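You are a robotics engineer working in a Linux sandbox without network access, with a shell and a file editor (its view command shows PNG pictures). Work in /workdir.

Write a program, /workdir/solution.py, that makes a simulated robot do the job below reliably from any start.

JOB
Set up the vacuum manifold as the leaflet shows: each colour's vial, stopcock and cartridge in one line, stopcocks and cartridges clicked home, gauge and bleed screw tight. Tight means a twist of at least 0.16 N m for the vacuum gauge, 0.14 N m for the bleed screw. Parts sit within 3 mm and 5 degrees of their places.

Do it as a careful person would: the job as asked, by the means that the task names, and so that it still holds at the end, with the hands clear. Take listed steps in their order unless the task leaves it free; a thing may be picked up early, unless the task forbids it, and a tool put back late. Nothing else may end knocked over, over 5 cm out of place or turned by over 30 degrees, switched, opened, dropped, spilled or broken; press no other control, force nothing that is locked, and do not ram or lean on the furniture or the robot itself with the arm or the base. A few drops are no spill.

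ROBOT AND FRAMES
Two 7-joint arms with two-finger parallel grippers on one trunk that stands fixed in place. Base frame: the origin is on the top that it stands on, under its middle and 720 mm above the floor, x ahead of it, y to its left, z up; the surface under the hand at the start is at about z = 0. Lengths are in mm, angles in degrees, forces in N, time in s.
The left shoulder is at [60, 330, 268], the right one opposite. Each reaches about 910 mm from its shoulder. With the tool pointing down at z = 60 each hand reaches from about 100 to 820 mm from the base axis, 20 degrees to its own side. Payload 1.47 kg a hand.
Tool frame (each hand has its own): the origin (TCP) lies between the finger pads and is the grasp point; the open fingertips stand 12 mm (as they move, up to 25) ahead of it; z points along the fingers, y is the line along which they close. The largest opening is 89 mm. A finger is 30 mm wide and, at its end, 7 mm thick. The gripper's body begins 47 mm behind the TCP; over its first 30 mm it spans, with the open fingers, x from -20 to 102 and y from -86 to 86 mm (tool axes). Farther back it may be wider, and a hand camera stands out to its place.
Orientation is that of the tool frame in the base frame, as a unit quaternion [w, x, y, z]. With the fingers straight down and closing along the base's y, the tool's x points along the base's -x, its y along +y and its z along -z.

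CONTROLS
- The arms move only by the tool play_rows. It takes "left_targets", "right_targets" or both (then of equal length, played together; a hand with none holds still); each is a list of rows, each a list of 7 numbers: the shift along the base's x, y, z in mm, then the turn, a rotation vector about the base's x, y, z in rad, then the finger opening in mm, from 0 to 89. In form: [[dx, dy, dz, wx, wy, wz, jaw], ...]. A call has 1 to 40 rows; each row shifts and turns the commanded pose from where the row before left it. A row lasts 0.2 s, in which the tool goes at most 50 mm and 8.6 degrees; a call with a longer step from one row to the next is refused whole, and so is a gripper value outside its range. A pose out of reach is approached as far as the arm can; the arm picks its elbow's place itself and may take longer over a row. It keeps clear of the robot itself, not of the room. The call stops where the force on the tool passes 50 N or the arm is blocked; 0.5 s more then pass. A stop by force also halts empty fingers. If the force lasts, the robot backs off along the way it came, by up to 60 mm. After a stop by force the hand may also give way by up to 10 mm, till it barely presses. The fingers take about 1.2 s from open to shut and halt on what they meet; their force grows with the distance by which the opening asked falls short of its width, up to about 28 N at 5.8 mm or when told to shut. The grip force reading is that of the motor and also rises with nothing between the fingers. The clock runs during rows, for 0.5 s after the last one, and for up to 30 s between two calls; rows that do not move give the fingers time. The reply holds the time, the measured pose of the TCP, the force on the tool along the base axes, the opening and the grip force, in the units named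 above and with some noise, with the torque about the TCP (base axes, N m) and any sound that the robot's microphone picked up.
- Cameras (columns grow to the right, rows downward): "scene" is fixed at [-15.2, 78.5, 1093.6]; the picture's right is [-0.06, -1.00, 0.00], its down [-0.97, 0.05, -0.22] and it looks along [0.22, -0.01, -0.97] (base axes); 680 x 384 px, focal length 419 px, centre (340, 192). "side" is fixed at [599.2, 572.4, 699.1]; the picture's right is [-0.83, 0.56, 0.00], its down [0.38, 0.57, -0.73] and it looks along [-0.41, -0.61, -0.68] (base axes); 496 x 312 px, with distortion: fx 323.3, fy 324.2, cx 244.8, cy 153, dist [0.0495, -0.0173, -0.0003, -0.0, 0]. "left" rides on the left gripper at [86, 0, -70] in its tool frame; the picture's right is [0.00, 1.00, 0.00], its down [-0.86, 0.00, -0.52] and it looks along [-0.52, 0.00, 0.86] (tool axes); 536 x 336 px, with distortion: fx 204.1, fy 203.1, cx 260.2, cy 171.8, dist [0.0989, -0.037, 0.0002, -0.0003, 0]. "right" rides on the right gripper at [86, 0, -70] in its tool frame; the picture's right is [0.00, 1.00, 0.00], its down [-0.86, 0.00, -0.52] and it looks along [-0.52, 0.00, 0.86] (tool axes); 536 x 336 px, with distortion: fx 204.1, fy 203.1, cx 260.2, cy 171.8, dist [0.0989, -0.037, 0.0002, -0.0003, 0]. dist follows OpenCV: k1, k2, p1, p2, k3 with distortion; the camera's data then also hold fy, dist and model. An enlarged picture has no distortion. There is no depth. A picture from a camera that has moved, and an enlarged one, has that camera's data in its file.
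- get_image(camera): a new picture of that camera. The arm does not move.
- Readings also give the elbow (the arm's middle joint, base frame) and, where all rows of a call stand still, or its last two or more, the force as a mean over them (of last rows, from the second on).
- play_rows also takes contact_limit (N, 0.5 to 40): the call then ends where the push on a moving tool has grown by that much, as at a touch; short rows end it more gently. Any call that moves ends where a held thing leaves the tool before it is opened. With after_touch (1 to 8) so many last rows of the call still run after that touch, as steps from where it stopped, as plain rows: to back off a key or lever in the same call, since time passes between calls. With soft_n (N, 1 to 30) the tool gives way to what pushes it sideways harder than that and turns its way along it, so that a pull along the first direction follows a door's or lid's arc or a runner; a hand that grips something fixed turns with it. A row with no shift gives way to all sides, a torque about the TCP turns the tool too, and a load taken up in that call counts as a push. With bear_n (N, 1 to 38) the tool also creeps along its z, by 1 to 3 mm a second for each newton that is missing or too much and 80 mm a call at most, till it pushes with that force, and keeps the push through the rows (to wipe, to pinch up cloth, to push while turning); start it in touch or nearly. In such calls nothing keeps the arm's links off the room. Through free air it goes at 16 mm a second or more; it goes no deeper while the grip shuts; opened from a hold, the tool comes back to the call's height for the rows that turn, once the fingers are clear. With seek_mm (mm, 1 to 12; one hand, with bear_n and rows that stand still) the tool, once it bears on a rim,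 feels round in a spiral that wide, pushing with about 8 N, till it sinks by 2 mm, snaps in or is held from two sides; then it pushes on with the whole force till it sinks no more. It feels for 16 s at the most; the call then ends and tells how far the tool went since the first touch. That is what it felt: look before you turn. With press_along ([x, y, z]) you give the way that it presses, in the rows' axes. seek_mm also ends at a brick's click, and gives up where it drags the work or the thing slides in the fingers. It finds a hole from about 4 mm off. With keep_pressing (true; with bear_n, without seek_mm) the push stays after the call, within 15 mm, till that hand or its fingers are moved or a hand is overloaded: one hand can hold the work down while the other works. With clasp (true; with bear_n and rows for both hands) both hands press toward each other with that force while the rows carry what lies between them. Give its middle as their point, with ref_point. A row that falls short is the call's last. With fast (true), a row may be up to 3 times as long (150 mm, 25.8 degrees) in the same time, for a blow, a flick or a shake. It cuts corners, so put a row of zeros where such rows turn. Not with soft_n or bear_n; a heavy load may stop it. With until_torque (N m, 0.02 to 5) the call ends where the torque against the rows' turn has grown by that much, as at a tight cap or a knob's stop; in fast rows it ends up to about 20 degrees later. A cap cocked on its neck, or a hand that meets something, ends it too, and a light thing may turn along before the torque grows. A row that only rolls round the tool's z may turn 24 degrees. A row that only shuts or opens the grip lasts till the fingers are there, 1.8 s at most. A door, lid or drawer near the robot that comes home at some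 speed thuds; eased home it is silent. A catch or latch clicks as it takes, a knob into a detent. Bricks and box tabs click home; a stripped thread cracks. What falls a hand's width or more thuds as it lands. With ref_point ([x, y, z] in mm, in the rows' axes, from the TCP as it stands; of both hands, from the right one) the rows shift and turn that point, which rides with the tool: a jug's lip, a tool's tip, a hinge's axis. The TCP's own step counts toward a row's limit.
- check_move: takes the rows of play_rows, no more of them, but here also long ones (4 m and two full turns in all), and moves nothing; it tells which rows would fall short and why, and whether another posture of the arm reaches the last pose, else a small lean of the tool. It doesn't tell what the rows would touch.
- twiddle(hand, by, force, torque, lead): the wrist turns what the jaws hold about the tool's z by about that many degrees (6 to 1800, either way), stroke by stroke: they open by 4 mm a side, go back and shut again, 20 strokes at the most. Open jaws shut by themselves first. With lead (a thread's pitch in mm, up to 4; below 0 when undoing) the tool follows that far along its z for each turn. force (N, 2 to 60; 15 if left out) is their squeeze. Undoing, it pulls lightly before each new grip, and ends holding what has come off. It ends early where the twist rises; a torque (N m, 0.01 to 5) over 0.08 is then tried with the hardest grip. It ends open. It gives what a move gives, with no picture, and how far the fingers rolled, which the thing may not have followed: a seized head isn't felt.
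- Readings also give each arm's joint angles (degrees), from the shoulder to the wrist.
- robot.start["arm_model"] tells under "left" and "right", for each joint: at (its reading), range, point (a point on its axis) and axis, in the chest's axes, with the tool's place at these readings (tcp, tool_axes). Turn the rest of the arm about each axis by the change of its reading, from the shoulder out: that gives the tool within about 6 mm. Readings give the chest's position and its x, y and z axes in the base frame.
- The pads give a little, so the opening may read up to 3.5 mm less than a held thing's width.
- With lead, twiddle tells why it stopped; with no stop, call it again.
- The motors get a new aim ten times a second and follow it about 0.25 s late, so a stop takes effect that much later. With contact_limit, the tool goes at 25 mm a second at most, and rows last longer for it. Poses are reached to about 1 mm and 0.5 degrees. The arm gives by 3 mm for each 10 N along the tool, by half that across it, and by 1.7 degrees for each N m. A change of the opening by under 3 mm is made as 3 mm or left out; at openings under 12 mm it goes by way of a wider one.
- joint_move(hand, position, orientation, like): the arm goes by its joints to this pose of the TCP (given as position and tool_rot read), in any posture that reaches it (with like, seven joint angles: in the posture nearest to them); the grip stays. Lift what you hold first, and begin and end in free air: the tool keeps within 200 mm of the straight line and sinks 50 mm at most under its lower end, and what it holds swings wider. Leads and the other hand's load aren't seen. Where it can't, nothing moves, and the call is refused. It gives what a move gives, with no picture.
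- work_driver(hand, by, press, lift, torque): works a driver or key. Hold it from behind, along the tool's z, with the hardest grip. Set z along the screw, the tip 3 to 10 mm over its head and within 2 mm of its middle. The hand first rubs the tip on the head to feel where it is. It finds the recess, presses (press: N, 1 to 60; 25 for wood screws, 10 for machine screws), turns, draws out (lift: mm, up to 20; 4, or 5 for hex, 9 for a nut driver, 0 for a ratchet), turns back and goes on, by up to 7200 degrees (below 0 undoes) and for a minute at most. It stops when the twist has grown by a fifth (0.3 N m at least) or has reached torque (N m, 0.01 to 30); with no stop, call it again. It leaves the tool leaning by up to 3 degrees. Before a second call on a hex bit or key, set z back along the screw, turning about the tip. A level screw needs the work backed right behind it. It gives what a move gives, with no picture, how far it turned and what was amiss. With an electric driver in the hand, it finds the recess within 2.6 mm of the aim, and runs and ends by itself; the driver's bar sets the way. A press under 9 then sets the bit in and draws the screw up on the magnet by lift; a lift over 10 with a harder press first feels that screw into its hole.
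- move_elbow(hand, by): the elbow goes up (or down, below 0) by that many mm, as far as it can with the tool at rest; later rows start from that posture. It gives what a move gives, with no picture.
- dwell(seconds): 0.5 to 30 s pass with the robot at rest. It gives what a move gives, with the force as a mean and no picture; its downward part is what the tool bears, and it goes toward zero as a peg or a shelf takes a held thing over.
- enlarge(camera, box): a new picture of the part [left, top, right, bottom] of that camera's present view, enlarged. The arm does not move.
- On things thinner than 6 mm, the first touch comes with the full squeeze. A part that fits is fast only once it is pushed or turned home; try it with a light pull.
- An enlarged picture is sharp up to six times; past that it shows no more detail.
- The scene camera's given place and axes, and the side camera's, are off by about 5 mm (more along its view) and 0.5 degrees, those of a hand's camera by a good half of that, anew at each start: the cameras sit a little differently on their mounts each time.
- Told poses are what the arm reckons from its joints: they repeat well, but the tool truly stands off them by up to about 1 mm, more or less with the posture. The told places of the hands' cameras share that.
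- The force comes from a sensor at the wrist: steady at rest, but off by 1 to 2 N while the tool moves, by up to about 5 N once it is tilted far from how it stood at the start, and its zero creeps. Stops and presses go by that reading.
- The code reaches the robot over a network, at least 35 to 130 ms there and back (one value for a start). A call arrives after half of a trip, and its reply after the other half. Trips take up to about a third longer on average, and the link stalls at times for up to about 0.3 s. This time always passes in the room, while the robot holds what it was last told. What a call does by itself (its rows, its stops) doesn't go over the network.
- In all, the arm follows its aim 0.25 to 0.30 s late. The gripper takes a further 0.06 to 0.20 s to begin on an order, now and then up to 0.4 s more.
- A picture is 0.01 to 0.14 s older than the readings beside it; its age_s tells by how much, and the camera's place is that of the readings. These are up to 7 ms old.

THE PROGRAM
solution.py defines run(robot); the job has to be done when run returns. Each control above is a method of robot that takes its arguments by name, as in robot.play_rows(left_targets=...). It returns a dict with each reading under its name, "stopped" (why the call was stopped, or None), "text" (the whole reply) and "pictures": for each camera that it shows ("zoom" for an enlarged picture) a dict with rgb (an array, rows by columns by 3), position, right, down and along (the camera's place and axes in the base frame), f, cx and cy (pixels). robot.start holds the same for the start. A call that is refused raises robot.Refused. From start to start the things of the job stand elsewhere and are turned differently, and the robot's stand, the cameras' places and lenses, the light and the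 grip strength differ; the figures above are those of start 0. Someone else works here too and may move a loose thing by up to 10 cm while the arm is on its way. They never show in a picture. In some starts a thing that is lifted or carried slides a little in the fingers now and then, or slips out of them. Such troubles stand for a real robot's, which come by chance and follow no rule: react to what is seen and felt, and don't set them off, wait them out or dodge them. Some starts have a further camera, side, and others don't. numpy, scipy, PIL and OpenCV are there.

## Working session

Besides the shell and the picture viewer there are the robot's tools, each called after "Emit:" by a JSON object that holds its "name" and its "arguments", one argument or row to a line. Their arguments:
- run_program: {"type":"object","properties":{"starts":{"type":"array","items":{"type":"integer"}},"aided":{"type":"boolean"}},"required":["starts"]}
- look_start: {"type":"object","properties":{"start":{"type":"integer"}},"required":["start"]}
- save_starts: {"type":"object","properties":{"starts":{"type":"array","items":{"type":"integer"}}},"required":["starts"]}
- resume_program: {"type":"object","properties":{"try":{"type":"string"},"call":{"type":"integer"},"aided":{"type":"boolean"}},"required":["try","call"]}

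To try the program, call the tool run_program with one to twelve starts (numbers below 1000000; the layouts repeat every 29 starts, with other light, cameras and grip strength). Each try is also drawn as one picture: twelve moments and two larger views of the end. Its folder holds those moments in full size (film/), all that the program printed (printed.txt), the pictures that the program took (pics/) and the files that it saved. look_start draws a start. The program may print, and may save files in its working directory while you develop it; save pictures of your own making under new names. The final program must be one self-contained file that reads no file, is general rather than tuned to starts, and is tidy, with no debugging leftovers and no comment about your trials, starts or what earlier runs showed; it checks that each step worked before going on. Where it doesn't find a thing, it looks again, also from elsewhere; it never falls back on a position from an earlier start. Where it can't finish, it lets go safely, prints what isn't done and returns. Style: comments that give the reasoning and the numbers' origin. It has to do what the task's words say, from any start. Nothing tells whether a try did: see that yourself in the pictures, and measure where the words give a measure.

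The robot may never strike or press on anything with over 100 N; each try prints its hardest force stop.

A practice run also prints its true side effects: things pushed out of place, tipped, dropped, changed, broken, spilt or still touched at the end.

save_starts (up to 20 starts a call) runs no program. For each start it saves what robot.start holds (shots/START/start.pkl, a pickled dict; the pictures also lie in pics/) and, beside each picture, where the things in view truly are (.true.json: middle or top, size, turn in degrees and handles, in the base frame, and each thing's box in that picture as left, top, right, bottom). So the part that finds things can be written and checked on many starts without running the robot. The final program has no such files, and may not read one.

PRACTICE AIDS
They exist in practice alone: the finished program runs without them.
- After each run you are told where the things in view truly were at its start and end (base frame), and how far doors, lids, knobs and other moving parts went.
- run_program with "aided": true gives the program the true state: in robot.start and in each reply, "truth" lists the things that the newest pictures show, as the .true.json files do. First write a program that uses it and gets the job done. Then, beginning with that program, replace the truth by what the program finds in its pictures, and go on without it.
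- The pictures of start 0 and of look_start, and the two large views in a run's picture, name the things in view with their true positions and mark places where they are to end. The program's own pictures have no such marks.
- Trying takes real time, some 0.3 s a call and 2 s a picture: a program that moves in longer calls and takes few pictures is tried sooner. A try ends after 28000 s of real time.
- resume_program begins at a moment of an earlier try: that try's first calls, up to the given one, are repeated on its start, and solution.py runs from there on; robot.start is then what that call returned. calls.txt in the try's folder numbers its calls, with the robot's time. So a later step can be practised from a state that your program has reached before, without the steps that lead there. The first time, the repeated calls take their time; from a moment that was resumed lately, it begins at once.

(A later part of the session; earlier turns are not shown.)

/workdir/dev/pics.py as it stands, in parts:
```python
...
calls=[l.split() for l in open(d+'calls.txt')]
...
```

Emit:
{"name": "run_program", "arguments": {
  "starts": [339,312,313,314,315,316,317,318,319,320,321,322],
  "aided": false
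}}

```text
start 339: the program ran to its end; ended at 1365 s after 794 calls; force stops 0; side effects: none; picture: runs/037_start339/film.png
truly, at the start (base frame, mm): manifold lid middle [260.0, 202.0, 19.0], turned -175.0 degrees; red collection vial middle [392.0, 346.0, 42.0], turned -109.0 degrees; yellow collection vial middle [305.0, 375.0, 42.0], turned -109.0 degrees; green collection vial middle [435.0, 331.0, 42.0], turned -109.0 degrees; blue collection vial middle [348.0, 361.0, 42.0], turned -109.0 degrees; vacuum gauge middle [445.0, -112.0, 19.0], turned 114.0 degrees; bleed screw middle [134.0, -244.0, 15.0], turned 175.0 degrees; red stopcock middle [132.0, -153.0, 5.0], turned -48.0 degrees; yellow stopcock middle [464.0, 200.0, 6.0], turned -150.0 degrees; green stopcock middle [116.0, 26.0, 5.0], turned -58.0 degrees; blue stopcock middle [234.0, -425.0, 5.0], turned 43.0 degrees; red cartridge middle [502.0, -300.0, 9.0], turned -95.0 degrees; yellow cartridge middle [249.0, -339.0, 9.0], turned 178.0 degrees; green cartridge middle [430.0, -315.0, 9.0], turned -28.0 degrees; blue cartridge middle [236.0, -5.0, 9.0], turned 106.0 degrees; manifold tank middle [330.0, 10.0, 46.0], turned -90.0 degrees
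truly, at the end (base frame, mm): manifold lid middle [330.0, 10.0, 105.0], turned -90.0 degrees; red collection vial middle [324.0, 74.0, 45.0], turned 72.0 degrees; yellow collection vial middle [325.0, 31.0, 45.0], turned -162.0 degrees; green collection vial middle [325.0, -11.0, 45.0], turned -70.0 degrees; blue collection vial middle [325.0, -52.0, 45.0], turned -20.0 degrees; vacuum gauge middle [324.0, 116.0, 122.0], turned -24.0 degrees; bleed screw middle [324.0, -96.0, 118.0], turned 119.0 degrees; red stopcock middle [321.0, 73.0, 118.0], turned -89.0 degrees; yellow stopcock middle [321.0, 31.0, 118.0], turned -91.0 degrees; green stopcock middle [321.0, -11.0, 118.0], turned -90.0 degrees; blue stopcock middle [321.0, -53.0, 118.0], turned -90.0 degrees; red cartridge middle [324.0, 72.0, 162.0], turned -59.0 degrees; yellow cartridge middle [324.0, 31.0, 162.0], turned -75.0 degrees; green cartridge middle [324.0, -11.0, 162.0], turned -104.0 degrees; blue cartridge middle [323.0, -53.0, 162.0], turned -96.0 degrees; pump head middle [320.0, -750.0, 62.0], turned -90.0 degrees
the fingers didn't get the yellow stopcock right
The manifold is set up.

start 312: the program ran to its end; ended at 1445 s after 808 calls; force stops 0; side effects: none; picture: runs/037_start312/film.png
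truly, at the start (base frame, mm): manifold lid middle [368.0, 300.0, 19.0], turned 177.0 degrees; red collection vial middle [250.0, 468.0, 42.0], turned -54.0 degrees; yellow collection vial middle [176.0, 413.0, 42.0], turned -54.0 degrees; green collection vial middle [287.0, 495.0, 42.0], turned -54.0 degrees; blue collection vial middle [213.0, 441.0, 42.0], turned -54.0 degrees; vacuum gauge middle [286.0, -281.0, 19.0], turned 152.0 degrees; bleed screw middle [356.0, -309.0, 15.0], turned 4.0 degrees; red stopcock middle [442.0, 108.0, 6.0], turned 94.0 degrees; yellow stopcock middle [379.0, 227.0, 6.0], turned -11.0 degrees; green stopcock middle [123.0, -156.0, 6.0], turned -77.0 degrees; blue stopcock middle [163.0, 60.0, 6.0], turned -101.0 degrees; red cartridge middle [182.0, 125.0, 9.0], turned -117.0 degrees; yellow cartridge middle [244.0, 99.0, 9.0], turned -178.0 degrees; green cartridge middle [444.0, -44.0, 9.0], turned 142.0 degrees; blue cartridge middle [446.0, 50.0, 9.0], turned -146.0 degrees; leaflet middle [609.0, 110.0, 133.0], turned -90.0 degrees
truly, at the end (base frame, mm): manifold lid middle [330.0, 110.0, 105.0], turned -90.0 degrees; red collection vial middle [324.0, 173.0, 45.0], turned -59.0 degrees; yellow collection vial middle [324.0, 130.0, 45.0], turned -80.0 degrees; green collection vial middle [325.0, 89.0, 45.0], turned 4.0 degrees; blue collection vial middle [324.0, 47.0, 45.0], turned -72.0 degrees; vacuum gauge middle [324.0, 216.0, 122.0], turned 156.0 degrees; bleed screw middle [324.0, 4.0, 118.0], turned 13.0 degrees; red stopcock middle [321.0, 173.0, 118.0], turned -89.0 degrees; yellow stopcock middle [321.0, 131.0, 118.0], turned -90.0 degrees; green stopcock middle [321.0, 89.0, 118.0], turned -89.0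 degrees; blue stopcock middle [321.0, 47.0, 118.0], turned -90.0 degrees; red cartridge middle [324.0, 173.0, 162.0], turned -91.0 degrees; yellow cartridge middle [324.0, 131.0, 162.0], turned -131.0 degrees; green cartridge middle [324.0, 89.0, 162.0], turned 163.0 degrees; blue cartridge middle [324.0, 47.0, 162.0], turned -106.0 degrees; pump head middle [320.0, -650.0, 62.0], turned -90.0 degrees
the fingers didn't get the vacuum gauge right
The manifold is set up.

start 313: the program ran to its end; ended at 1763 s after 839 calls; force stops 0; side effects: none; picture: runs/037_start313/film.png
truly, at the start (base frame, mm): manifold lid middle [319.0, 227.0, 19.0], turned 3.0 degrees; red collection vial middle [293.0, 363.0, 42.0], turned -108.0 degrees; yellow collection vial middle [205.0, 391.0, 42.0], turned -108.0 degrees; green collection vial middle [336.0, 349.0, 42.0], turned -108.0 degrees; blue collection vial middle [249.0, 377.0, 42.0], turned -108.0 degrees; vacuum gauge middle [180.0, -341.0, 19.0], turned 45.0 degrees; bleed screw middle [393.0, -248.0, 15.0], turned 60.0 degrees; red stopcock middle [318.0, -147.0, 6.0], turned 137.0 degrees; yellow stopcock middle [4.0, -145.0, 6.0], turned 45.0 degrees; green stopcock middle [376.0, 42.0, 6.0], turned 115.0 degrees; blue stopcock middle [166.0, -205.0, 13.0], turned 169.0 degrees; red cartridge middle [456.0, -373.0, 9.0], turned 12.0 degrees; yellow cartridge middle [352.0, -98.0, 9.0], turned -127.0 degrees; green cartridge middle [86.0, -92.0, 9.0], turned -84.0 degrees; blue cartridge middle [291.0, -404.0, 9.0], turned -93.0 degrees; leaflet middle [559.0, 10.0, 133.0], turned -90.0 degrees
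truly, at the end (base frame, mm): manifold lid middle [280.0, 11.0, 105.0], turned -90.0 degrees; red collection vial middle [274.0, 73.0, 45.0], turned -157.0 degrees; yellow collection vial middle [275.0, 31.0, 45.0], turned 51.0 degrees; green collection vial middle [275.0, -11.0, 45.0], turned -160.0 degrees; blue collection vial middle [274.0, -53.0, 45.0], turned -149.0 degrees; vacuum gauge middle [275.0, 117.0, 122.0], turned 38.0 degrees; bleed screw middle [274.0, -95.0, 118.0], turned 67.0 degrees; red stopcock middle [272.0, 74.0, 118.0], turned -91.0 degrees; yellow stopcock middle [272.0, 32.0, 118.0], turned -90.0 degrees; green stopcock middle [272.0, -10.0, 118.0], turned -92.0 degrees; blue stopcock middle [166.0, -201.0, 9.0], turned 138.0 degrees; red cartridge middle [456.0, -373.0, 9.0], turned 12.0 degrees; yellow cartridge middle [352.0, -98.0, 9.0], turned -127.0 degrees; green cartridge middle [86.0, -92.0, 9.0], turned -84.0 degrees; blue cartridge middle [291.0, -404.0, 9.0], turned -93.0 degrees; pump head middle [270.0, -750.0, 62.0], turned -90.0 degrees
the fingers met something on their way to the blue stopcock
the fingers met something on their way to the blue stopcock
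the fingers met something while they pushed the blue stopcock clear
the other hand can't get at the yellow stopcock
the fingers met something on their way to the red stopcock
the fingers met something on their way to the red stopcock
the fingers met something while they pushed the red stopcock clear
the fingers met something on their way to the blue stopcock
the fingers met something on their way to the blue stopcock
the fingers met something while they pushed the blue stopcock clear
the fingers met something on their way to the red stopcock
the fingers met something on their way to the red stopcock
the fingers met something while they pushed the red stopcock clear
the fingers met something on their way to the blue stopcock
the fingers met something on their way to the blue stopcock
the fingers met something while they pushed the blue stopcock clear
the fingers met something while they pushed the red stopcock clear
the fingers met something on their way to the blue stopcock
the fingers met something on their way to the blue stopcock
the fingers met something while they pushed the blue stopcock clear
Not done: blue stopcock, red cartridge, yellow cartridge, green cartridge, blue cartridge

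start 314: the program ran to its end; ended at 1414 s after 777 calls; force stops 0; side effects: none; picture: runs/037_start314/film.png
truly, at the start (base frame, mm): manifold lid middle [256.0, 520.0, 19.0], turned -179.0 degrees; red collection vial middle [270.0, 376.0, 42.0], turned -107.0 degrees; yellow collection vial middle [182.0, 402.0, 42.0], turned -107.0 degrees; green collection vial middle [314.0, 362.0, 42.0], turned -107.0 degrees; blue collection vial middle [226.0, 389.0, 42.0], turned -107.0 degrees; vacuum gauge middle [163.0, 137.0, 19.0], turned -122.0 degrees; bleed screw middle [167.0, -106.0, 15.0], turned -80.0 degrees; red stopcock middle [469.0, -202.0, 5.0], turned -161.0 degrees; yellow stopcock middle [451.0, 32.0, 6.0], turned 83.0 degrees; green stopcock middle [431.0, -114.0, 6.0], turned 25.0 degrees; blue stopcock middle [205.0, -213.0, 6.0], turned -130.0 degrees; red cartridge middle [427.0, 161.0, 9.0], turned -128.0 degrees; yellow cartridge middle [546.0, -137.0, 9.0], turned 109.0 degrees; green cartridge middle [242.0, 44.0, 9.0], turned -144.0 degrees; blue cartridge middle [321.0, -346.0, 9.0], turned -66.0 degrees; leaflet middle [592.0, 159.0, 133.0], turned -93.0 degrees
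truly, at the end (base frame, mm): manifold lid middle [330.0, 110.0, 105.0], turned -90.0 degrees; red collection vial middle [323.0, 172.0, 45.0], turned 162.0 degrees; yellow collection vial middle [325.0, 130.0, 45.0], turned -131.0 degrees; green collection vial middle [324.0, 89.0, 45.0], turned -84.0 degrees; blue collection vial middle [324.0, 47.0, 45.0], turned 53.0 degrees; vacuum gauge middle [324.0, 216.0, 122.0], turned 26.0 degrees; bleed screw middle [324.0, 4.0, 118.0], turned 56.0 degrees; red stopcock middle [321.0, 173.0, 118.0], turned -91.0 degrees; yellow stopcock middle [321.0, 131.0, 118.0], turned -91.0 degrees; green stopcock middle [321.0, 89.0, 118.0], turned -90.0 degrees; blue stopcock middle [321.0, 47.0, 118.0], turned -90.0 degrees; red cartridge middle [324.0, 173.0, 162.0], turned -89.0 degrees; yellow cartridge middle [324.0, 131.0, 162.0], turned 1.0 degrees; green cartridge middle [323.0, 89.0, 162.0], turned -95.0 degrees; blue cartridge middle [324.0, 47.0, 162.0], turned -140.0 degrees; pump head middle [320.0, -650.0, 62.0], turned -90.0 degrees
the fingers didn't get the blue stopcock right
The manifold is set up.

start 315: the program ran to its end; ended at 1574 s after 861 calls; force stops 0; side effects: none; picture: runs/037_start315/film.png
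truly, at the start (base frame, mm): manifold lid middle [317.0, 107.0, 19.0], turned -3.0 degrees; red collection vial middle [421.0, 265.0, 42.0], turned -64.0 degrees; yellow collection vial middle [339.0, 224.0, 42.0], turned -64.0 degrees; green collection vial middle [462.0, 286.0, 42.0], turned -64.0 degrees; blue collection vial middle [380.0, 245.0, 42.0], turned -64.0 degrees; vacuum gauge middle [166.0, -179.0, 19.0], turned 63.0 degrees; bleed screw middle [230.0, -198.0, 15.0], turned 178.0 degrees; red stopcock middle [392.0, -44.0, 6.0], turned -24.0 degrees; yellow stopcock middle [440.0, -153.0, 6.0], turned 14.0 degrees; green stopcock middle [193.0, -94.0, 6.0], turned -132.0 degrees; blue stopcock middle [168.0, -422.0, 6.0], turned -88.0 degrees; red cartridge middle [248.0, -123.0, 9.0], turned -43.0 degrees; yellow cartridge middle [463.0, -375.0, 9.0], turned -113.0 degrees; green cartridge middle [220.0, 6.0, 9.0], turned 48.0 degrees; blue cartridge middle [404.0, -137.0, 9.0], turned -154.0 degrees; fittings holder middle [320.0, -345.0, 8.0], turned -90.0 degrees
truly, at the end (base frame, mm): manifold lid middle [330.0, -90.0, 105.0], turned -90.0 degrees; red collection vial middle [324.0, -27.0, 45.0], turned -60.0 degrees; yellow collection vial middle [325.0, -69.0, 45.0], turned -62.0 degrees; green collection vial middle [324.0, -111.0, 45.0], turned -145.0 degrees; blue collection vial middle [324.0, -152.0, 45.0], turned -83.0 degrees; vacuum gauge middle [324.0, 16.0, 122.0], turned -165.0 degrees; bleed screw middle [324.0, -196.0, 118.0], turned 75.0 degrees; red stopcock middle [322.0, -27.0, 118.0], turned -90.0 degrees; yellow stopcock middle [322.0, -69.0, 118.0], turned -90.0 degrees; green stopcock middle [322.0, -111.0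, 118.0], turned -91.0 degrees; blue stopcock middle [322.0, -153.0, 118.0], turned -90.0 degrees; red cartridge middle [325.0, -27.0, 162.0], turned 62.0 degrees; yellow cartridge middle [324.0, -69.0, 162.0], turned -91.0 degrees; green cartridge middle [325.0, -111.0, 162.0], turned -119.0 degrees; blue cartridge middle [325.0, -153.0, 162.0], turned -46.0 degrees; pump head middle [320.0, -850.0, 62.0], turned -90.0 degrees
the fingers didn't get the bleed screw right
The manifold is set up.

start 316: the program ran to its end; ended at 1406 s after 804 calls; force stops 0; side effects: none; picture: runs/037_start316/film.png
truly, at the start (base frame, mm): manifold lid middle [265.0, 399.0, 19.0], turned -3.0 degrees; red collection vial middle [342.0, 571.0, 42.0], turned -95.0 degrees; yellow collection vial middle [250.0, 579.0, 42.0], turned -95.0 degrees; green collection vial middle [387.0, 567.0, 42.0], turned -95.0 degrees; blue collection vial middle [296.0, 575.0, 42.0], turned -95.0 degrees; vacuum gauge middle [273.0, -163.0, 20.0], turned -178.0 degrees; bleed screw middle [197.0, 226.0, 15.0], turned 109.0 degrees; red stopcock middle [215.0, -58.0, 7.0], turned 12.0 degrees; yellow stopcock middle [219.0, 146.0, 5.0], turned -26.0 degrees; green stopcock middle [442.0, 89.0, 6.0], turned 140.0 degrees; blue stopcock middle [447.0, 163.0, 6.0], turned 138.0 degrees; red cartridge middle [151.0, 12.0, 9.0], turned -144.0 degrees; yellow cartridge middle [153.0, -166.0, 9.0], turned 113.0 degrees; green cartridge middle [552.0, -140.0, 9.0], turned 80.0 degrees; blue cartridge middle [424.0, -75.0, 9.0], turned -12.0 degrees; leaflet middle [609.0, 210.0, 133.0], turned -90.0 degrees
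truly, at the end (base frame, mm): manifold lid middle [330.0, 210.0, 105.0], turned -90.0 degrees; red collection vial middle [324.0, 274.0, 45.0], turned -135.0 degrees; yellow collection vial middle [323.0, 231.0, 45.0], turned -162.0 degrees; green collection vial middle [324.0, 190.0, 45.0], turned -75.0 degrees; blue collection vial middle [324.0, 147.0, 45.0], turned -47.0 degrees; vacuum gauge middle [324.0, 316.0, 122.0], turned 153.0 degrees; bleed screw middle [324.0, 104.0, 118.0], turned 10.0 degrees; red stopcock middle [322.0, 273.0, 118.0], turned -91.0 degrees; yellow stopcock middle [322.0, 231.0, 118.0], turned -90.0 degrees; green stopcock middle [322.0, 189.0, 118.0], turned -90.0 degrees; blue stopcock middle [322.0, 147.0, 118.0], turned -89.0 degrees; red cartridge middle [325.0, 273.0, 162.0], turned -89.0 degrees; yellow cartridge middle [324.0, 231.0, 162.0], turned 128.0 degrees; green cartridge middle [324.0, 189.0, 162.0], turned -9.0 degrees; blue cartridge middle [324.0, 147.0, 162.0], turned -100.0 degrees; pump head middle [320.0, -550.0, 62.0], turned -90.0 degrees
the fingers didn't get the yellow cartridge right
The manifold is set up.

start 317: the program ran to its end; ended at 1492 s after 880 calls; force stops 0; side effects: none; picture: runs/037_start317/film.png
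truly, at the start (base frame, mm): manifold lid middle [147.0, 163.0, 19.0], turned 147.0 degrees; red collection vial middle [436.0, 371.0, 42.0], turned -98.0 degrees; yellow collection vial middle [345.0, 384.0, 42.0], turned -98.0 degrees; green collection vial middle [481.0, 364.0, 42.0], turned -98.0 degrees; blue collection vial middle [390.0, 378.0, 42.0], turned -98.0 degrees; vacuum gauge middle [104.0, -40.0, 19.0], turned -164.0 degrees; bleed screw middle [238.0, -55.0, 15.0], turned -120.0 degrees; red stopcock middle [383.0, -300.0, 5.0], turned -37.0 degrees; yellow stopcock middle [395.0, -47.0, 5.0], turned -60.0 degrees; green stopcock middle [206.0, 33.0, 5.0], turned -34.0 degrees; blue stopcock middle [483.0, -152.0, 6.0], turned 149.0 degrees; red cartridge middle [492.0, -227.0, 9.0], turned -21.0 degrees; yellow cartridge middle [336.0, -388.0, 9.0], turned -78.0 degrees; green cartridge middle [173.0, 2.0, 9.0], turned -80.0 degrees; blue cartridge middle [436.0, -24.0, 9.0], turned 157.0 degrees; fittings holder middle [320.0, -195.0, 8.0], turned -90.0 degrees
truly, at the end (base frame, mm): manifold lid middle [330.0, 60.0, 105.0], turned -90.0 degrees; red collection vial middle [325.0, 122.0, 45.0], turned 5.0 degrees; yellow collection vial middle [325.0, 80.0, 45.0], turned 85.0 degrees; green collection vial middle [324.0, 39.0, 45.0], turned -44.0 degrees; blue collection vial middle [324.0, -4.0, 45.0], turned -71.0 degrees; vacuum gauge middle [324.0, 166.0, 122.0], turned -130.0 degrees; bleed screw middle [323.0, -46.0, 118.0], turned 129.0 degrees; red stopcock middle [321.0, 123.0, 118.0], turned -90.0 degrees; yellow stopcock middle [321.0, 81.0, 118.0], turned -90.0 degrees; green stopcock middle [321.0, 39.0, 118.0], turned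 -89.0 degrees; blue stopcock middle [325.0, -5.0, 118.0], turned 46.0 degrees; red cartridge middle [324.0, 122.0, 162.0], turned -60.0 degrees; yellow cartridge middle [324.0, 81.0, 162.0], turned -82.0 degrees; green cartridge middle [323.0, 38.0, 162.0], turned -97.0 degrees; blue cartridge middle [323.0, -3.0, 162.0], turned -91.0 degrees; pump head middle [320.0, -700.0, 62.0], turned -90.0 degrees
the blue stopcock didn't go in
the blue stopcock didn't go in
The manifold is set up.

start 318: the program ran to its end; ended at 1385 s after 772 calls; force stops 0; side effects: none; picture: runs/037_start318/film.png
truly, at the start (base frame, mm): manifold lid middle [327.0, 330.0, 19.0], turned 3.0 degrees; red collection vial middle [265.0, 457.0, 42.0], turned -84.0 degrees; yellow collection vial middle [173.0, 448.0, 42.0], turned -84.0 degrees; green collection vial middle [311.0, 461.0, 42.0], turned -84.0 degrees; blue collection vial middle [219.0, 452.0, 42.0], turned -84.0 degrees; vacuum gauge middle [167.0, -219.0, 19.0], turned -81.0 degrees; bleed screw middle [527.0, -119.0, 15.0], turned 15.0 degrees; red stopcock middle [259.0, -284.0, 6.0], turned 169.0 degrees; yellow stopcock middle [436.0, -205.0, 6.0], turned -77.0 degrees; green stopcock middle [389.0, -93.0, 23.0], turned 0.0 degrees; blue stopcock middle [425.0, -70.0, 5.0], turned 8.0 degrees; red cartridge middle [380.0, -299.0, 9.0], turned -168.0 degrees; yellow cartridge middle [421.0, 30.0, 9.0], turned -136.0 degrees; green cartridge middle [215.0, 52.0, 9.0], turned 142.0 degrees; blue cartridge middle [121.0, -18.0, 9.0], turned -67.0 degrees; fittings holder middle [320.0, -145.0, 8.0], turned -90.0 degrees
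truly, at the end (base frame, mm): manifold lid middle [330.0, 108.0, 105.0], turned -90.0 degrees; red collection vial middle [323.0, 170.0, 45.0], turned -162.0 degrees; yellow collection vial middle [323.0, 128.0, 45.0], turned 87.0 degrees; green collection vial middle [323.0, 87.0, 45.0], turned 90.0 degrees; blue collection vial middle [322.0, 43.0, 45.0], turned 90.0 degrees; vacuum gauge middle [324.0, 214.0, 122.0], turned 169.0 degrees; bleed screw middle [323.0, 2.0, 118.0], turned -169.0 degrees; red stopcock middle [321.0, 171.0, 118.0], turned -90.0 degrees; yellow stopcock middle [321.0, 129.0, 118.0], turned -90.0 degrees; green stopcock middle [321.0, 87.0, 118.0], turned -90.0 degrees; blue stopcock middle [320.0, 45.0, 118.0], turned -90.0 degrees; red cartridge middle [324.0, 171.0, 162.0], turned -1.0 degrees; yellow cartridge middle [324.0, 129.0, 162.0], turned 180.0 degrees; green cartridge middle [323.0, 86.0, 162.0], turned -90.0 degrees; blue cartridge middle [323.0, 45.0, 162.0], turned -180.0 degrees; pump head middle [320.0, -650.0, 62.0], turned -90.0 degrees
the blue vial doesn't sit right
the vacuum gauge isn't where it was
The manifold is set up.

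start 319: the program ran to its end; ended at 1605 s after 926 calls; force stops 0; side effects: none; picture: runs/037_start319/film.png
truly, at the start (base frame, mm): manifold lid middle [131.0, 59.0, 19.0], turned 93.0 degrees; red collection vial middle [347.0, 313.0, 42.0], turned -76.0 degrees; yellow collection vial middle [258.0, 290.0, 42.0], turned -76.0 degrees; green collection vial middle [392.0, 324.0, 42.0], turned -76.0 degrees; blue collection vial middle [303.0, 301.0, 42.0], turned -76.0 degrees; vacuum gauge middle [345.0, -359.0, 19.0], turned -73.0 degrees; bleed screw middle [39.0, -175.0, 15.0], turned -120.0 degrees; red stopcock middle [437.0, 77.0, 6.0], turned -179.0 degrees; yellow stopcock middle [366.0, -88.0, 5.0], turned -163.0 degrees; green stopcock middle [391.0, -331.0, 6.0], turned 29.0 degrees; blue stopcock middle [45.0, -93.0, 6.0], turned 142.0 degrees; red cartridge middle [392.0, 191.0, 9.0], turned 47.0 degrees; yellow cartridge middle [383.0, 8.0, 9.0], turned -164.0 degrees; green cartridge middle [415.0, -79.0, 9.0], turned -135.0 degrees; blue cartridge middle [106.0, -154.0, 9.0], turned 15.0 degrees; leaflet middle [559.0, 60.0, 133.0], turned -90.0 degrees
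truly, at the end (base frame, mm): manifold lid middle [281.0, 60.0, 105.0], turned -90.0 degrees; red collection vial middle [274.0, 123.0, 45.0], turned 106.0 degrees; yellow collection vial middle [275.0, 81.0, 45.0], turned 5.0 degrees; green collection vial middle [274.0, 39.0, 45.0], turned 53.0 degrees; blue collection vial middle [275.0, -3.0, 45.0], turned 43.0 degrees; vacuum gauge middle [274.0, 166.0, 122.0], turned -28.0 degrees; bleed screw middle [275.0, -46.0, 118.0], turned 15.0 degrees; red stopcock middle [272.0, 123.0, 118.0], turned -90.0 degrees; yellow stopcock middle [272.0, 81.0, 118.0], turned -90.0 degrees; green stopcock middle [272.0, 39.0, 118.0], turned -91.0 degrees; blue stopcock middle [272.0, -3.0, 118.0], turned -90.0 degrees; red cartridge middle [275.0, 123.0, 162.0], turned 76.0 degrees; yellow cartridge middle [275.0, 81.0, 162.0], turned -73.0 degrees; green cartridge middle [275.0, 39.0, 162.0], turned 112.0 degrees; blue cartridge middle [275.0, -3.0, 162.0], turned -106.0 degrees; pump head middle [270.0, -700.0, 62.0], turned -90.0 degrees
the fingers didn't get the bleed screw right
the left arm was stopped on its way: stopped (left hand): the held thing left the tool; the commanded pose is now the measured one
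the other hand can't get at the blue stopcock
the red cartridge didn't go in
The manifold is set up.

start 320: the program ran to its end; ended at 1183 s after 703 calls; force stops 0; side effects: none; picture: runs/037_start320/film.png
truly, at the start (base frame, mm): manifold lid middle [273.0, 419.0, 19.0], turned 9.0 degrees; red collection vial middle [306.0, 530.0, 42.0], turned -87.0 degrees; yellow collection vial middle [214.0, 526.0, 42.0], turned -87.0 degrees; green collection vial middle [352.0, 533.0, 42.0], turned -87.0 degrees; blue collection vial middle [260.0, 528.0, 42.0], turned -87.0 degrees; vacuum gauge middle [89.0, 65.0, 19.0], turned 83.0 degrees; bleed screw middle [408.0, 157.0, 15.0], turned -58.0 degrees; red stopcock middle [171.0, 93.0, 5.0], turned -61.0 degrees; yellow stopcock middle [453.0, 54.0, 6.0], turned -36.0 degrees; green stopcock middle [71.0, -82.0, 6.0], turned -83.0 degrees; blue stopcock middle [479.0, 177.0, 6.0], turned 163.0 degrees; red cartridge middle [216.0, 238.0, 9.0], turned 82.0 degrees; yellow cartridge middle [424.0, -142.0, 9.0], turned -70.0 degrees; green cartridge middle [471.0, -56.0, 9.0], turned -109.0 degrees; blue cartridge middle [349.0, -212.0, 9.0], turned -32.0 degrees; fittings holder middle [320.0, -45.0, 8.0], turned -90.0 degrees
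truly, at the end (base frame, mm): manifold lid middle [330.0, 211.0, 105.0], turned -90.0 degrees; red collection vial middle [324.0, 273.0, 45.0], turned -112.0 degrees; yellow collection vial middle [323.0, 231.0, 45.0], turned -135.0 degrees; green collection vial middle [323.0, 189.0, 45.0], turned -115.0 degrees; blue collection vial middle [325.0, 147.0, 45.0], turned 2.0 degrees; vacuum gauge middle [324.0, 317.0, 122.0], turned 125.0 degrees; bleed screw middle [324.0, 105.0, 118.0], turned 27.0 degrees; red stopcock middle [321.0, 274.0, 118.0], turned -89.0 degrees; yellow stopcock middle [321.0, 232.0, 118.0], turned -90.0 degrees; green stopcock middle [321.0, 190.0, 118.0], turned -90.0 degrees; blue stopcock middle [321.0, 148.0, 118.0], turned -90.0 degrees; red cartridge middle [324.0, 274.0, 162.0], turned -7.0 degrees; yellow cartridge middle [324.0, 231.0, 162.0], turned -138.0 degrees; green cartridge middle [324.0, 190.0, 162.0], turned -84.0 degrees; blue cartridge middle [324.0, 148.0, 162.0], turned 102.0 degrees; pump head middle [320.0, -550.0, 62.0], turned -90.0 degrees
The manifold is set up.

start 321: the program ran to its end; ended at 1333 s after 769 calls; force stops 0; side effects: none; picture: runs/037_start321/film.png
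truly, at the start (base frame, mm): manifold lid middle [272.0, 415.0, 19.0], turned 11.0 degrees; red collection vial middle [273.0, 575.0, 42.0], turned -69.0 degrees; yellow collection vial middle [187.0, 541.0, 42.0], turned -69.0 degrees; green collection vial middle [316.0, 592.0, 42.0], turned -69.0 degrees; blue collection vial middle [230.0, 558.0, 42.0], turned -69.0 degrees; vacuum gauge middle [448.0, 34.0, 19.0], turned -115.0 degrees; bleed screw middle [458.0, 180.0, 15.0], turned 87.0 degrees; red stopcock middle [338.0, -223.0, 6.0], turned 80.0 degrees; yellow stopcock middle [138.0, 6.0, 6.0], turned -75.0 degrees; green stopcock middle [574.0, -30.0, 6.0], turned 165.0 degrees; blue stopcock middle [387.0, 290.0, 5.0], turned 31.0 degrees; red cartridge middle [142.0, 123.0, 9.0], turned 43.0 degrees; yellow cartridge middle [473.0, -174.0, 9.0], turned 168.0 degrees; green cartridge middle [212.0, 192.0, 9.0], turned 13.0 degrees; blue cartridge middle [171.0, 59.0, 9.0], turned -3.0 degrees; leaflet middle [586.0, 247.0, 133.0], turned -90.0 degrees
truly, at the end (base frame, mm): manifold lid middle [330.0, 210.0, 105.0], turned -90.0 degrees; red collection vial middle [324.0, 273.0, 45.0], turned -19.0 degrees; yellow collection vial middle [324.0, 231.0, 45.0], turned -128.0 degrees; green collection vial middle [324.0, 190.0, 45.0], turned 136.0 degrees; blue collection vial middle [325.0, 147.0, 45.0], turned 75.0 degrees; vacuum gauge middle [324.0, 316.0, 122.0], turned -31.0 degrees; bleed screw middle [324.0, 104.0, 118.0], turned 154.0 degrees; red stopcock middle [321.0, 273.0, 118.0], turned -90.0 degrees; yellow stopcock middle [321.0, 231.0, 118.0], turned -90.0 degrees; green stopcock middle [321.0, 189.0, 118.0], turned -90.0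 degrees; blue stopcock middle [321.0, 147.0, 118.0], turned -90.0 degrees; red cartridge middle [324.0, 273.0, 162.0], turned 6.0 degrees; yellow cartridge middle [324.0, 231.0, 162.0], turned -179.0 degrees; green cartridge middle [324.0, 189.0, 162.0], turned 89.0 degrees; blue cartridge middle [324.0, 147.0, 162.0], turned -85.0 degrees; pump head middle [320.0, -550.0, 62.0], turned -90.0 degrees
the fingers didn't get the red cartridge right
The manifold is set up.

start 322: the program ran to its end; ended at 1356 s after 777 calls; force stops 0; side effects: none; picture: runs/037_start322/film.png
truly, at the start (base frame, mm): manifold lid middle [345.0, 169.0, 19.0], turned -8.0 degrees; red collection vial middle [409.0, 291.0, 42.0], turned -112.0 degrees; yellow collection vial middle [324.0, 326.0, 42.0], turned -112.0 degrees; green collection vial middle [452.0, 274.0, 42.0], turned -112.0 degrees; blue collection vial middle [367.0, 309.0, 42.0], turned -112.0 degrees; vacuum gauge middle [108.0, 12.0, 19.0], turned -20.0 degrees; bleed screw middle [415.0, -125.0, 15.0], turned 176.0 degrees; red stopcock middle [496.0, -249.0, 5.0], turned -177.0 degrees; yellow stopcock middle [402.0, -177.0, 5.0], turned -6.0 degrees; green stopcock middle [142.0, -197.0, 6.0], turned -15.0 degrees; blue stopcock middle [394.0, -48.0, 6.0], turned -21.0 degrees; red cartridge middle [125.0, -93.0, 9.0], turned 76.0 degrees; yellow cartridge middle [236.0, -108.0, 9.0], turned 81.0 degrees; green cartridge middle [272.0, -403.0, 14.0], turned 30.0 degrees; blue cartridge middle [442.0, 17.0, 9.0], turned 111.0 degrees; leaflet middle [609.0, -40.0, 133.0], turned -90.0 degrees
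truly, at the end (base frame, mm): manifold lid middle [330.0, -40.0, 105.0], turned -90.0 degrees; red collection vial middle [324.0, 23.0, 45.0], turned 127.0 degrees; yellow collection vial middle [323.0, -19.0, 45.0], turned -78.0 degrees; green collection vial middle [324.0, -62.0, 45.0], turned 149.0 degrees; blue collection vial middle [324.0, -103.0, 45.0], turned -105.0 degrees; vacuum gauge middle [324.0, 66.0, 122.0], turned 156.0 degrees; bleed screw middle [323.0, -146.0, 118.0], turned -83.0 degrees; red stopcock middle [321.0, 23.0, 118.0], turned -90.0 degrees; yellow stopcock middle [321.0, -19.0, 118.0], turned -90.0 degrees; green stopcock middle [321.0, -61.0, 118.0], turned -90.0 degrees; blue stopcock middle [321.0, -103.0, 118.0], turned -90.0 degrees; red cartridge middle [323.0, 23.0, 162.0], turned -91.0 degrees; yellow cartridge middle [324.0, -19.0, 162.0], turned -63.0 degrees; green cartridge middle [323.0, -61.0, 162.0], turned 74.0 degrees; blue cartridge middle [324.0, -103.0, 162.0], turned -114.0 degrees; pump head middle [320.0, -800.0, 62.0], turned -90.0 degrees
The manifold is set up.
```

```bash
cd /workdir && cat dev/pics.py && grep -n "" runs/037_start317/calls.txt | wc -l && python - <<'EOF'
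L=[l.split() for l in open('/workdir/runs/037_start317/calls.txt')]
print(L[0],L[1])
s=''
for l in L[480:760]:
    s+=' %s:%s'%(l[0],l[3][:4]) if l[3]!='joint_move' else ' J'
print(s)
EOF
```

```text
"""pics.py RUN : list zoom pictures with call numbers; pics.py RUN n,n,n [cols] : sheet"""
import sys,glob,cv2,numpy as np,json
d=f'/workdir/runs/{sys.argv[1]}/'
files=sorted(glob.glob(d+'pics/*_zoom.png'),key=lambda f:int(f.split('/')[-1].split('_')[0]))
calls=[l.split() for l in open(d+'calls.txt')]
enl=[c for c in calls if c[-1]=='enlarge']
if len(sys.argv)<3:
    print(len(files),len(enl))
    for f,c in zip(files,enl):
        j=json.load(open(f.replace('.png','.json')))
        print(c[0],c[1],np.round(j['position']).astype(int).tolist(),round(j['f']),end=' | ')
else:
    by={int(c[0]):f for f,c in zip(files,enl)}; ims=[]; cols=int(sys.argv[3]) if len(sys.argv)>3 else 3
    for n in sys.argv[2].split(','):
        for k in (range(int(n.split('-')[0]),int(n.split('-')[1])+1) if '-' in n else [int(n)]):
            if k in by:
                w=1608//cols; im=cv2.resize(cv2.imread(by[k]),(w,w*336//536),interpolation=cv2.INTER_AREA); cv2.putText(im,str(k),(5,20),0,0.7,(0,0,255),2); ims.append(im)
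    while len(ims)%cols: ims.append(np.zeros_like(ims[0]))
    cv2.imwrite('/workdir/view/a.png',np.vstack([np.hstack(ims[i:i+cols]) for i in range(0,len(ims),cols)]))
878
['1', '4.0', 's', 'joint_move'] ['2', '4.1', 's', 'enlarge']
 481:play 482:play 483:play 484:play 485:play J J J 489:enla 490:enla 491:chec 492:play 493:enla 494:chec 495:play 496:play 497:play 498:play 499:play J J J J 504:chec 505:play 506:enla 507:enla 508:play 509:dwel 510:play 511:play 512:play 513:play 514:enla 515:play 516:play 517:play 518:play 519:play 520:play J J 523:enla J 525:enla 526:play J J 529:chec 530:play 531:enla 532:play 533:play 534:play 535:play 536:play J J J J 541:enla 542:enla 543:chec 544:play 545:enla 546:chec 547:play 548:play 549:play 550:play 551:play J J J 555:chec 556:play 557:enla 558:enla 559:play 560:dwel 561:play 562:play 563:play 564:play 565:play 566:play 567:enla 568:play 569:play 570:play 571:play 572:play 573:play 574:play 575:play 576:play 577:play 578:play 579:play 580:play 581:play 582:play 583:play 584:dwel 585:play 586:play J 588:chec 589:play 590:enla 591:enla 592:play 593:dwel 594:play 595:play 596:play 597:play 598:enla 599:play 600:enla 601:play 602:play 603:play 604:play 605:play 606:play 607:play 608:play 609:play 610:play 611:play 612:play 613:play 614:play 615:play 616:play 617:dwel 618:play 619:play J J J 623:chec 624:play 625:play 626:play 627:play J J 630:enla J 632:enla 633:play J J J J 638:chec 639:play 640:enla 641:play 642:play 643:play 644:play 645:play 646:chec J J J J 651:enla 652:enla 653:chec 654:play 655:enla 656:chec 657:play 658:play 659:play 660:play 661:play J J J 665:chec 666:play 667:enla 668:enla 669:play 670:dwel 671:play 672:play 673:play 674:play 675:play 676:play 677:enla 678:play 679:enla 680:play 681:enla 682:play 683:play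 684:play 685:play 686:play 687:play J 689:enla J 691:enla 692:play J J 695:chec 696:play 697:enla 698:play 699:play 700:play 701:play 702:play J J J 706:enla 707:enla 708:chec 709:play 710:enla 711:chec 712:play 713:play 714:play 715:play 716:play J J 719:chec 720:play 721:enla 722:enla 723:play 724:dwel 725:play 726:play 727:play 728:play 729:play 730:play 731:play 732:play J J J J 737:enla J 739:enla 740:play J 742:chec 743:play 744:enla 745:play 746:play 747:play 748:play 749:play J J J J 754:enla 755:enla 756:chec 757:play 758:enla 759:chec 760:play
```

View /workdir/runs/037_start313/film.png

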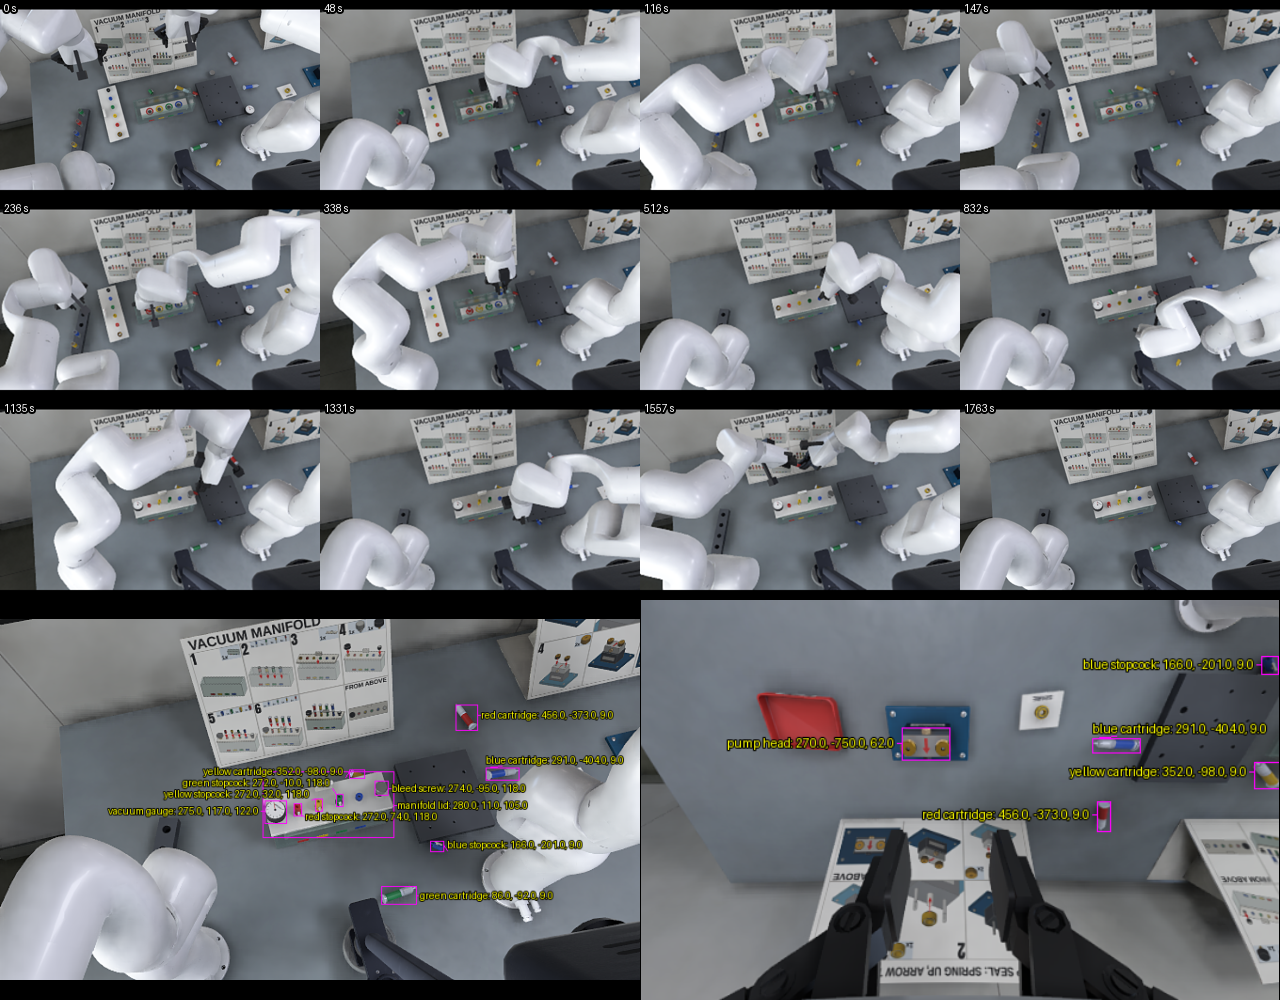

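```bash
cd /workdir && cat dev/vt.py | head -40; grep -n "FITTINGS_HOLDER =" -B2 -A4 dev/src/02_shapes.py; python dev/pics.py 037_start313 2-45 6; sed -n 1,50p runs/037_start313/calls.txt | awk '{printf "%s:%s ",$1,substr($4,1,3)}'; sed -n '/def calibrate/,/def go_and_see/p' dev/src/05_scout.py
```

```text
# offline vision tools
import sys,glob,json,numpy as np,cv2,time
sys.path.insert(0,'/workdir/dev')
import build,geo
from mont import mont
from truth import truth
S=build.load()
class Cam:
    def __init__(s): s.correction=np.eye(4); s.gain=None
    def balance(s,rgb):
        if s.gain is None:
            m=np.median(rgb,(0,1)); s.gain=(m.mean()/m*[.94,1,1.04]).astype(np.float32)
        return s.gain
def view(files,cam=None):
    if isinstance(files,str): files=[files]
    return S.View([geo.load(f) for f in files],cam or Cam())
def draw(v,shape,pose,size=300,span=None,gain=1.2,screens=()):
    c=S.place(pose,shape.middle); uv=v.pixel(c); mm=(c-v.eye)@v.pose[:3,2]/v.f
    span=span or 2.3*shape.radius; k=size/(span/mm)
    M=np.array([[k,0,size/2-k*uv[0]],[0,k,size/2-k*uv[1]]])
    im=np.clip(cv2.warpAffine(v.rgb,M,(size,size),flags=cv2.INTER_CUBIC)*gain,0,255).astype(np.uint8)[...,::-1].copy()
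    h,p,ac,off,sure,step,_=S.find_edges(v,shape,pose[None],1.2,screens)
    for q,o,s,st in zip(v.pixel(p),off,sure,step):
        met=s*s/(1+(o/max(st,.65))**4)
        cv2.circle(im,tuple(np.round((M@[*q,1])*8).astype(int)),9,(255,255,0) if met>.5 else (255,0,255),-1,cv2.LINE_AA,3)
    return im
def label(im,t):
    cv2.putText(im,t,(2,12),0,0.42,(0,255,255),1); return im
148-    cylinder(7.4, (16, PORT_HEIGHT), "dark", at=LINE["bleed"][:2]),
149-    *[cylinder(7.2, (15, PORT_HEIGHT - 1), c, at=LINE[c][:2]) for c in COLOURS])
150:FITTINGS_HOLDER = Shape(
151-    Solid((-95, 95), (-85, 85), (0, 16), "dark"),
152-    *[cylinder(r, (16, 16), "dark", (None, WHOLE), (x, y)) for x, y, r in
153-      [(-40, -62, 5.4), (40, -62, 3.8)] + [(x, y, 2.6) for x in (-69, -23, 23, 69) for y in (0, 55)]])
154-VIAL_HOLDER = Shape(Solid((-95, 95), (-20, 20), (0, 25), "dark"))
1:joi 2:enl 3:enl 4:enl 5:enl 6:enl 7:enl 8:joi 9:enl 10:enl 11:enl 12:enl 13:enl 14:enl 15:joi 16:enl 17:enl 18:enl 19:enl 20:enl 21:enl 22:joi 23:enl 24:enl 25:enl 26:enl 27:enl 28:enl 29:joi 30:enl 31:joi 32:enl 33:joi 34:enl 35:joi 36:enl 37:joi 38:joi 39:joi 40:enl 41:joi 42:enl 43:joi 44:enl 45:joi 46:enl 47:joi 48:joi 49:joi 50:joi     def calibrate(self, views):
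        """Find how each hand camera truly sits, from the tank's rings seen from all round.

        The unknowns are each camera's shift and turn, the tank's place, and for each view a
        small shift of its own for the arm's error. Their spreads are those stated for the robot.
        """
        cameras, tank = [arm.camera for arm in self.arms], self.tank
        spreads = np.r_[np.tile(np.r_[3, 3, 4, np.radians([0.35] * 3)], 2), 30, 30, 1, [0.5] * 3 * len(views)]
        total = np.zeros(len(spreads))
        for reach in (12, 10, 8, 5, 3, 2, 1.2, 1.2):
            normal, pull = np.diag(spreads ** -2.0), -total / spreads ** 2
            for k, view in enumerate(views):
                own = slice(15 + 3 * k, 18 + 3 * k)
                _, points, across, offset, sure, step, _ = find_edges(
                    view, TANK, shifted(tank.pose, total[own])[None], reach)
                slope = np.zeros((len(points), len(spreads)))
                c, axes = 6 * cameras.index(view.camera), view.pose[:3, :3]
                slope[:, c:c + 6] = -np.c_[across @ axes, np.cross(points - view.eye, across) @ axes]
                slope[:, 12:15] = np.c_[across[:, :2], np.cross(points - tank.middle, across)[:, 2]]
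                slope[:, own] = across
                weight = sure ** 2 / (1 + (offset / (2 * step)) ** 2) ** 2 / (2 * step) ** 2
                normal += slope.T @ (weight[:, None] * slope)
                pull += slope.T @ (weight * offset)
            move = np.linalg.solve(normal, pull)
            total += move
            for camera, m in zip(cameras, move[:12].reshape(2, 6)):
                camera.correction = camera.correction @ frame(m[:3], Rotation.from_rotvec(m[3:]).as_matrix())
            tank.pose = frame(tank.pose[:3, 3] + (*move[12:14], 0), turn(Z, np.degrees(move[14])) @ tank.pose[:3, :3])
        note('calib', total[:3], np.degrees(total[3:6]), total[6:9], np.degrees(total[9:12]), tank.pose, total[15:])  # DEV

    # -- with the arms

    def go_and_see(self, arm, point, wish=lambda tool, sight: 0, through=(), reach=260, slant=25):
```

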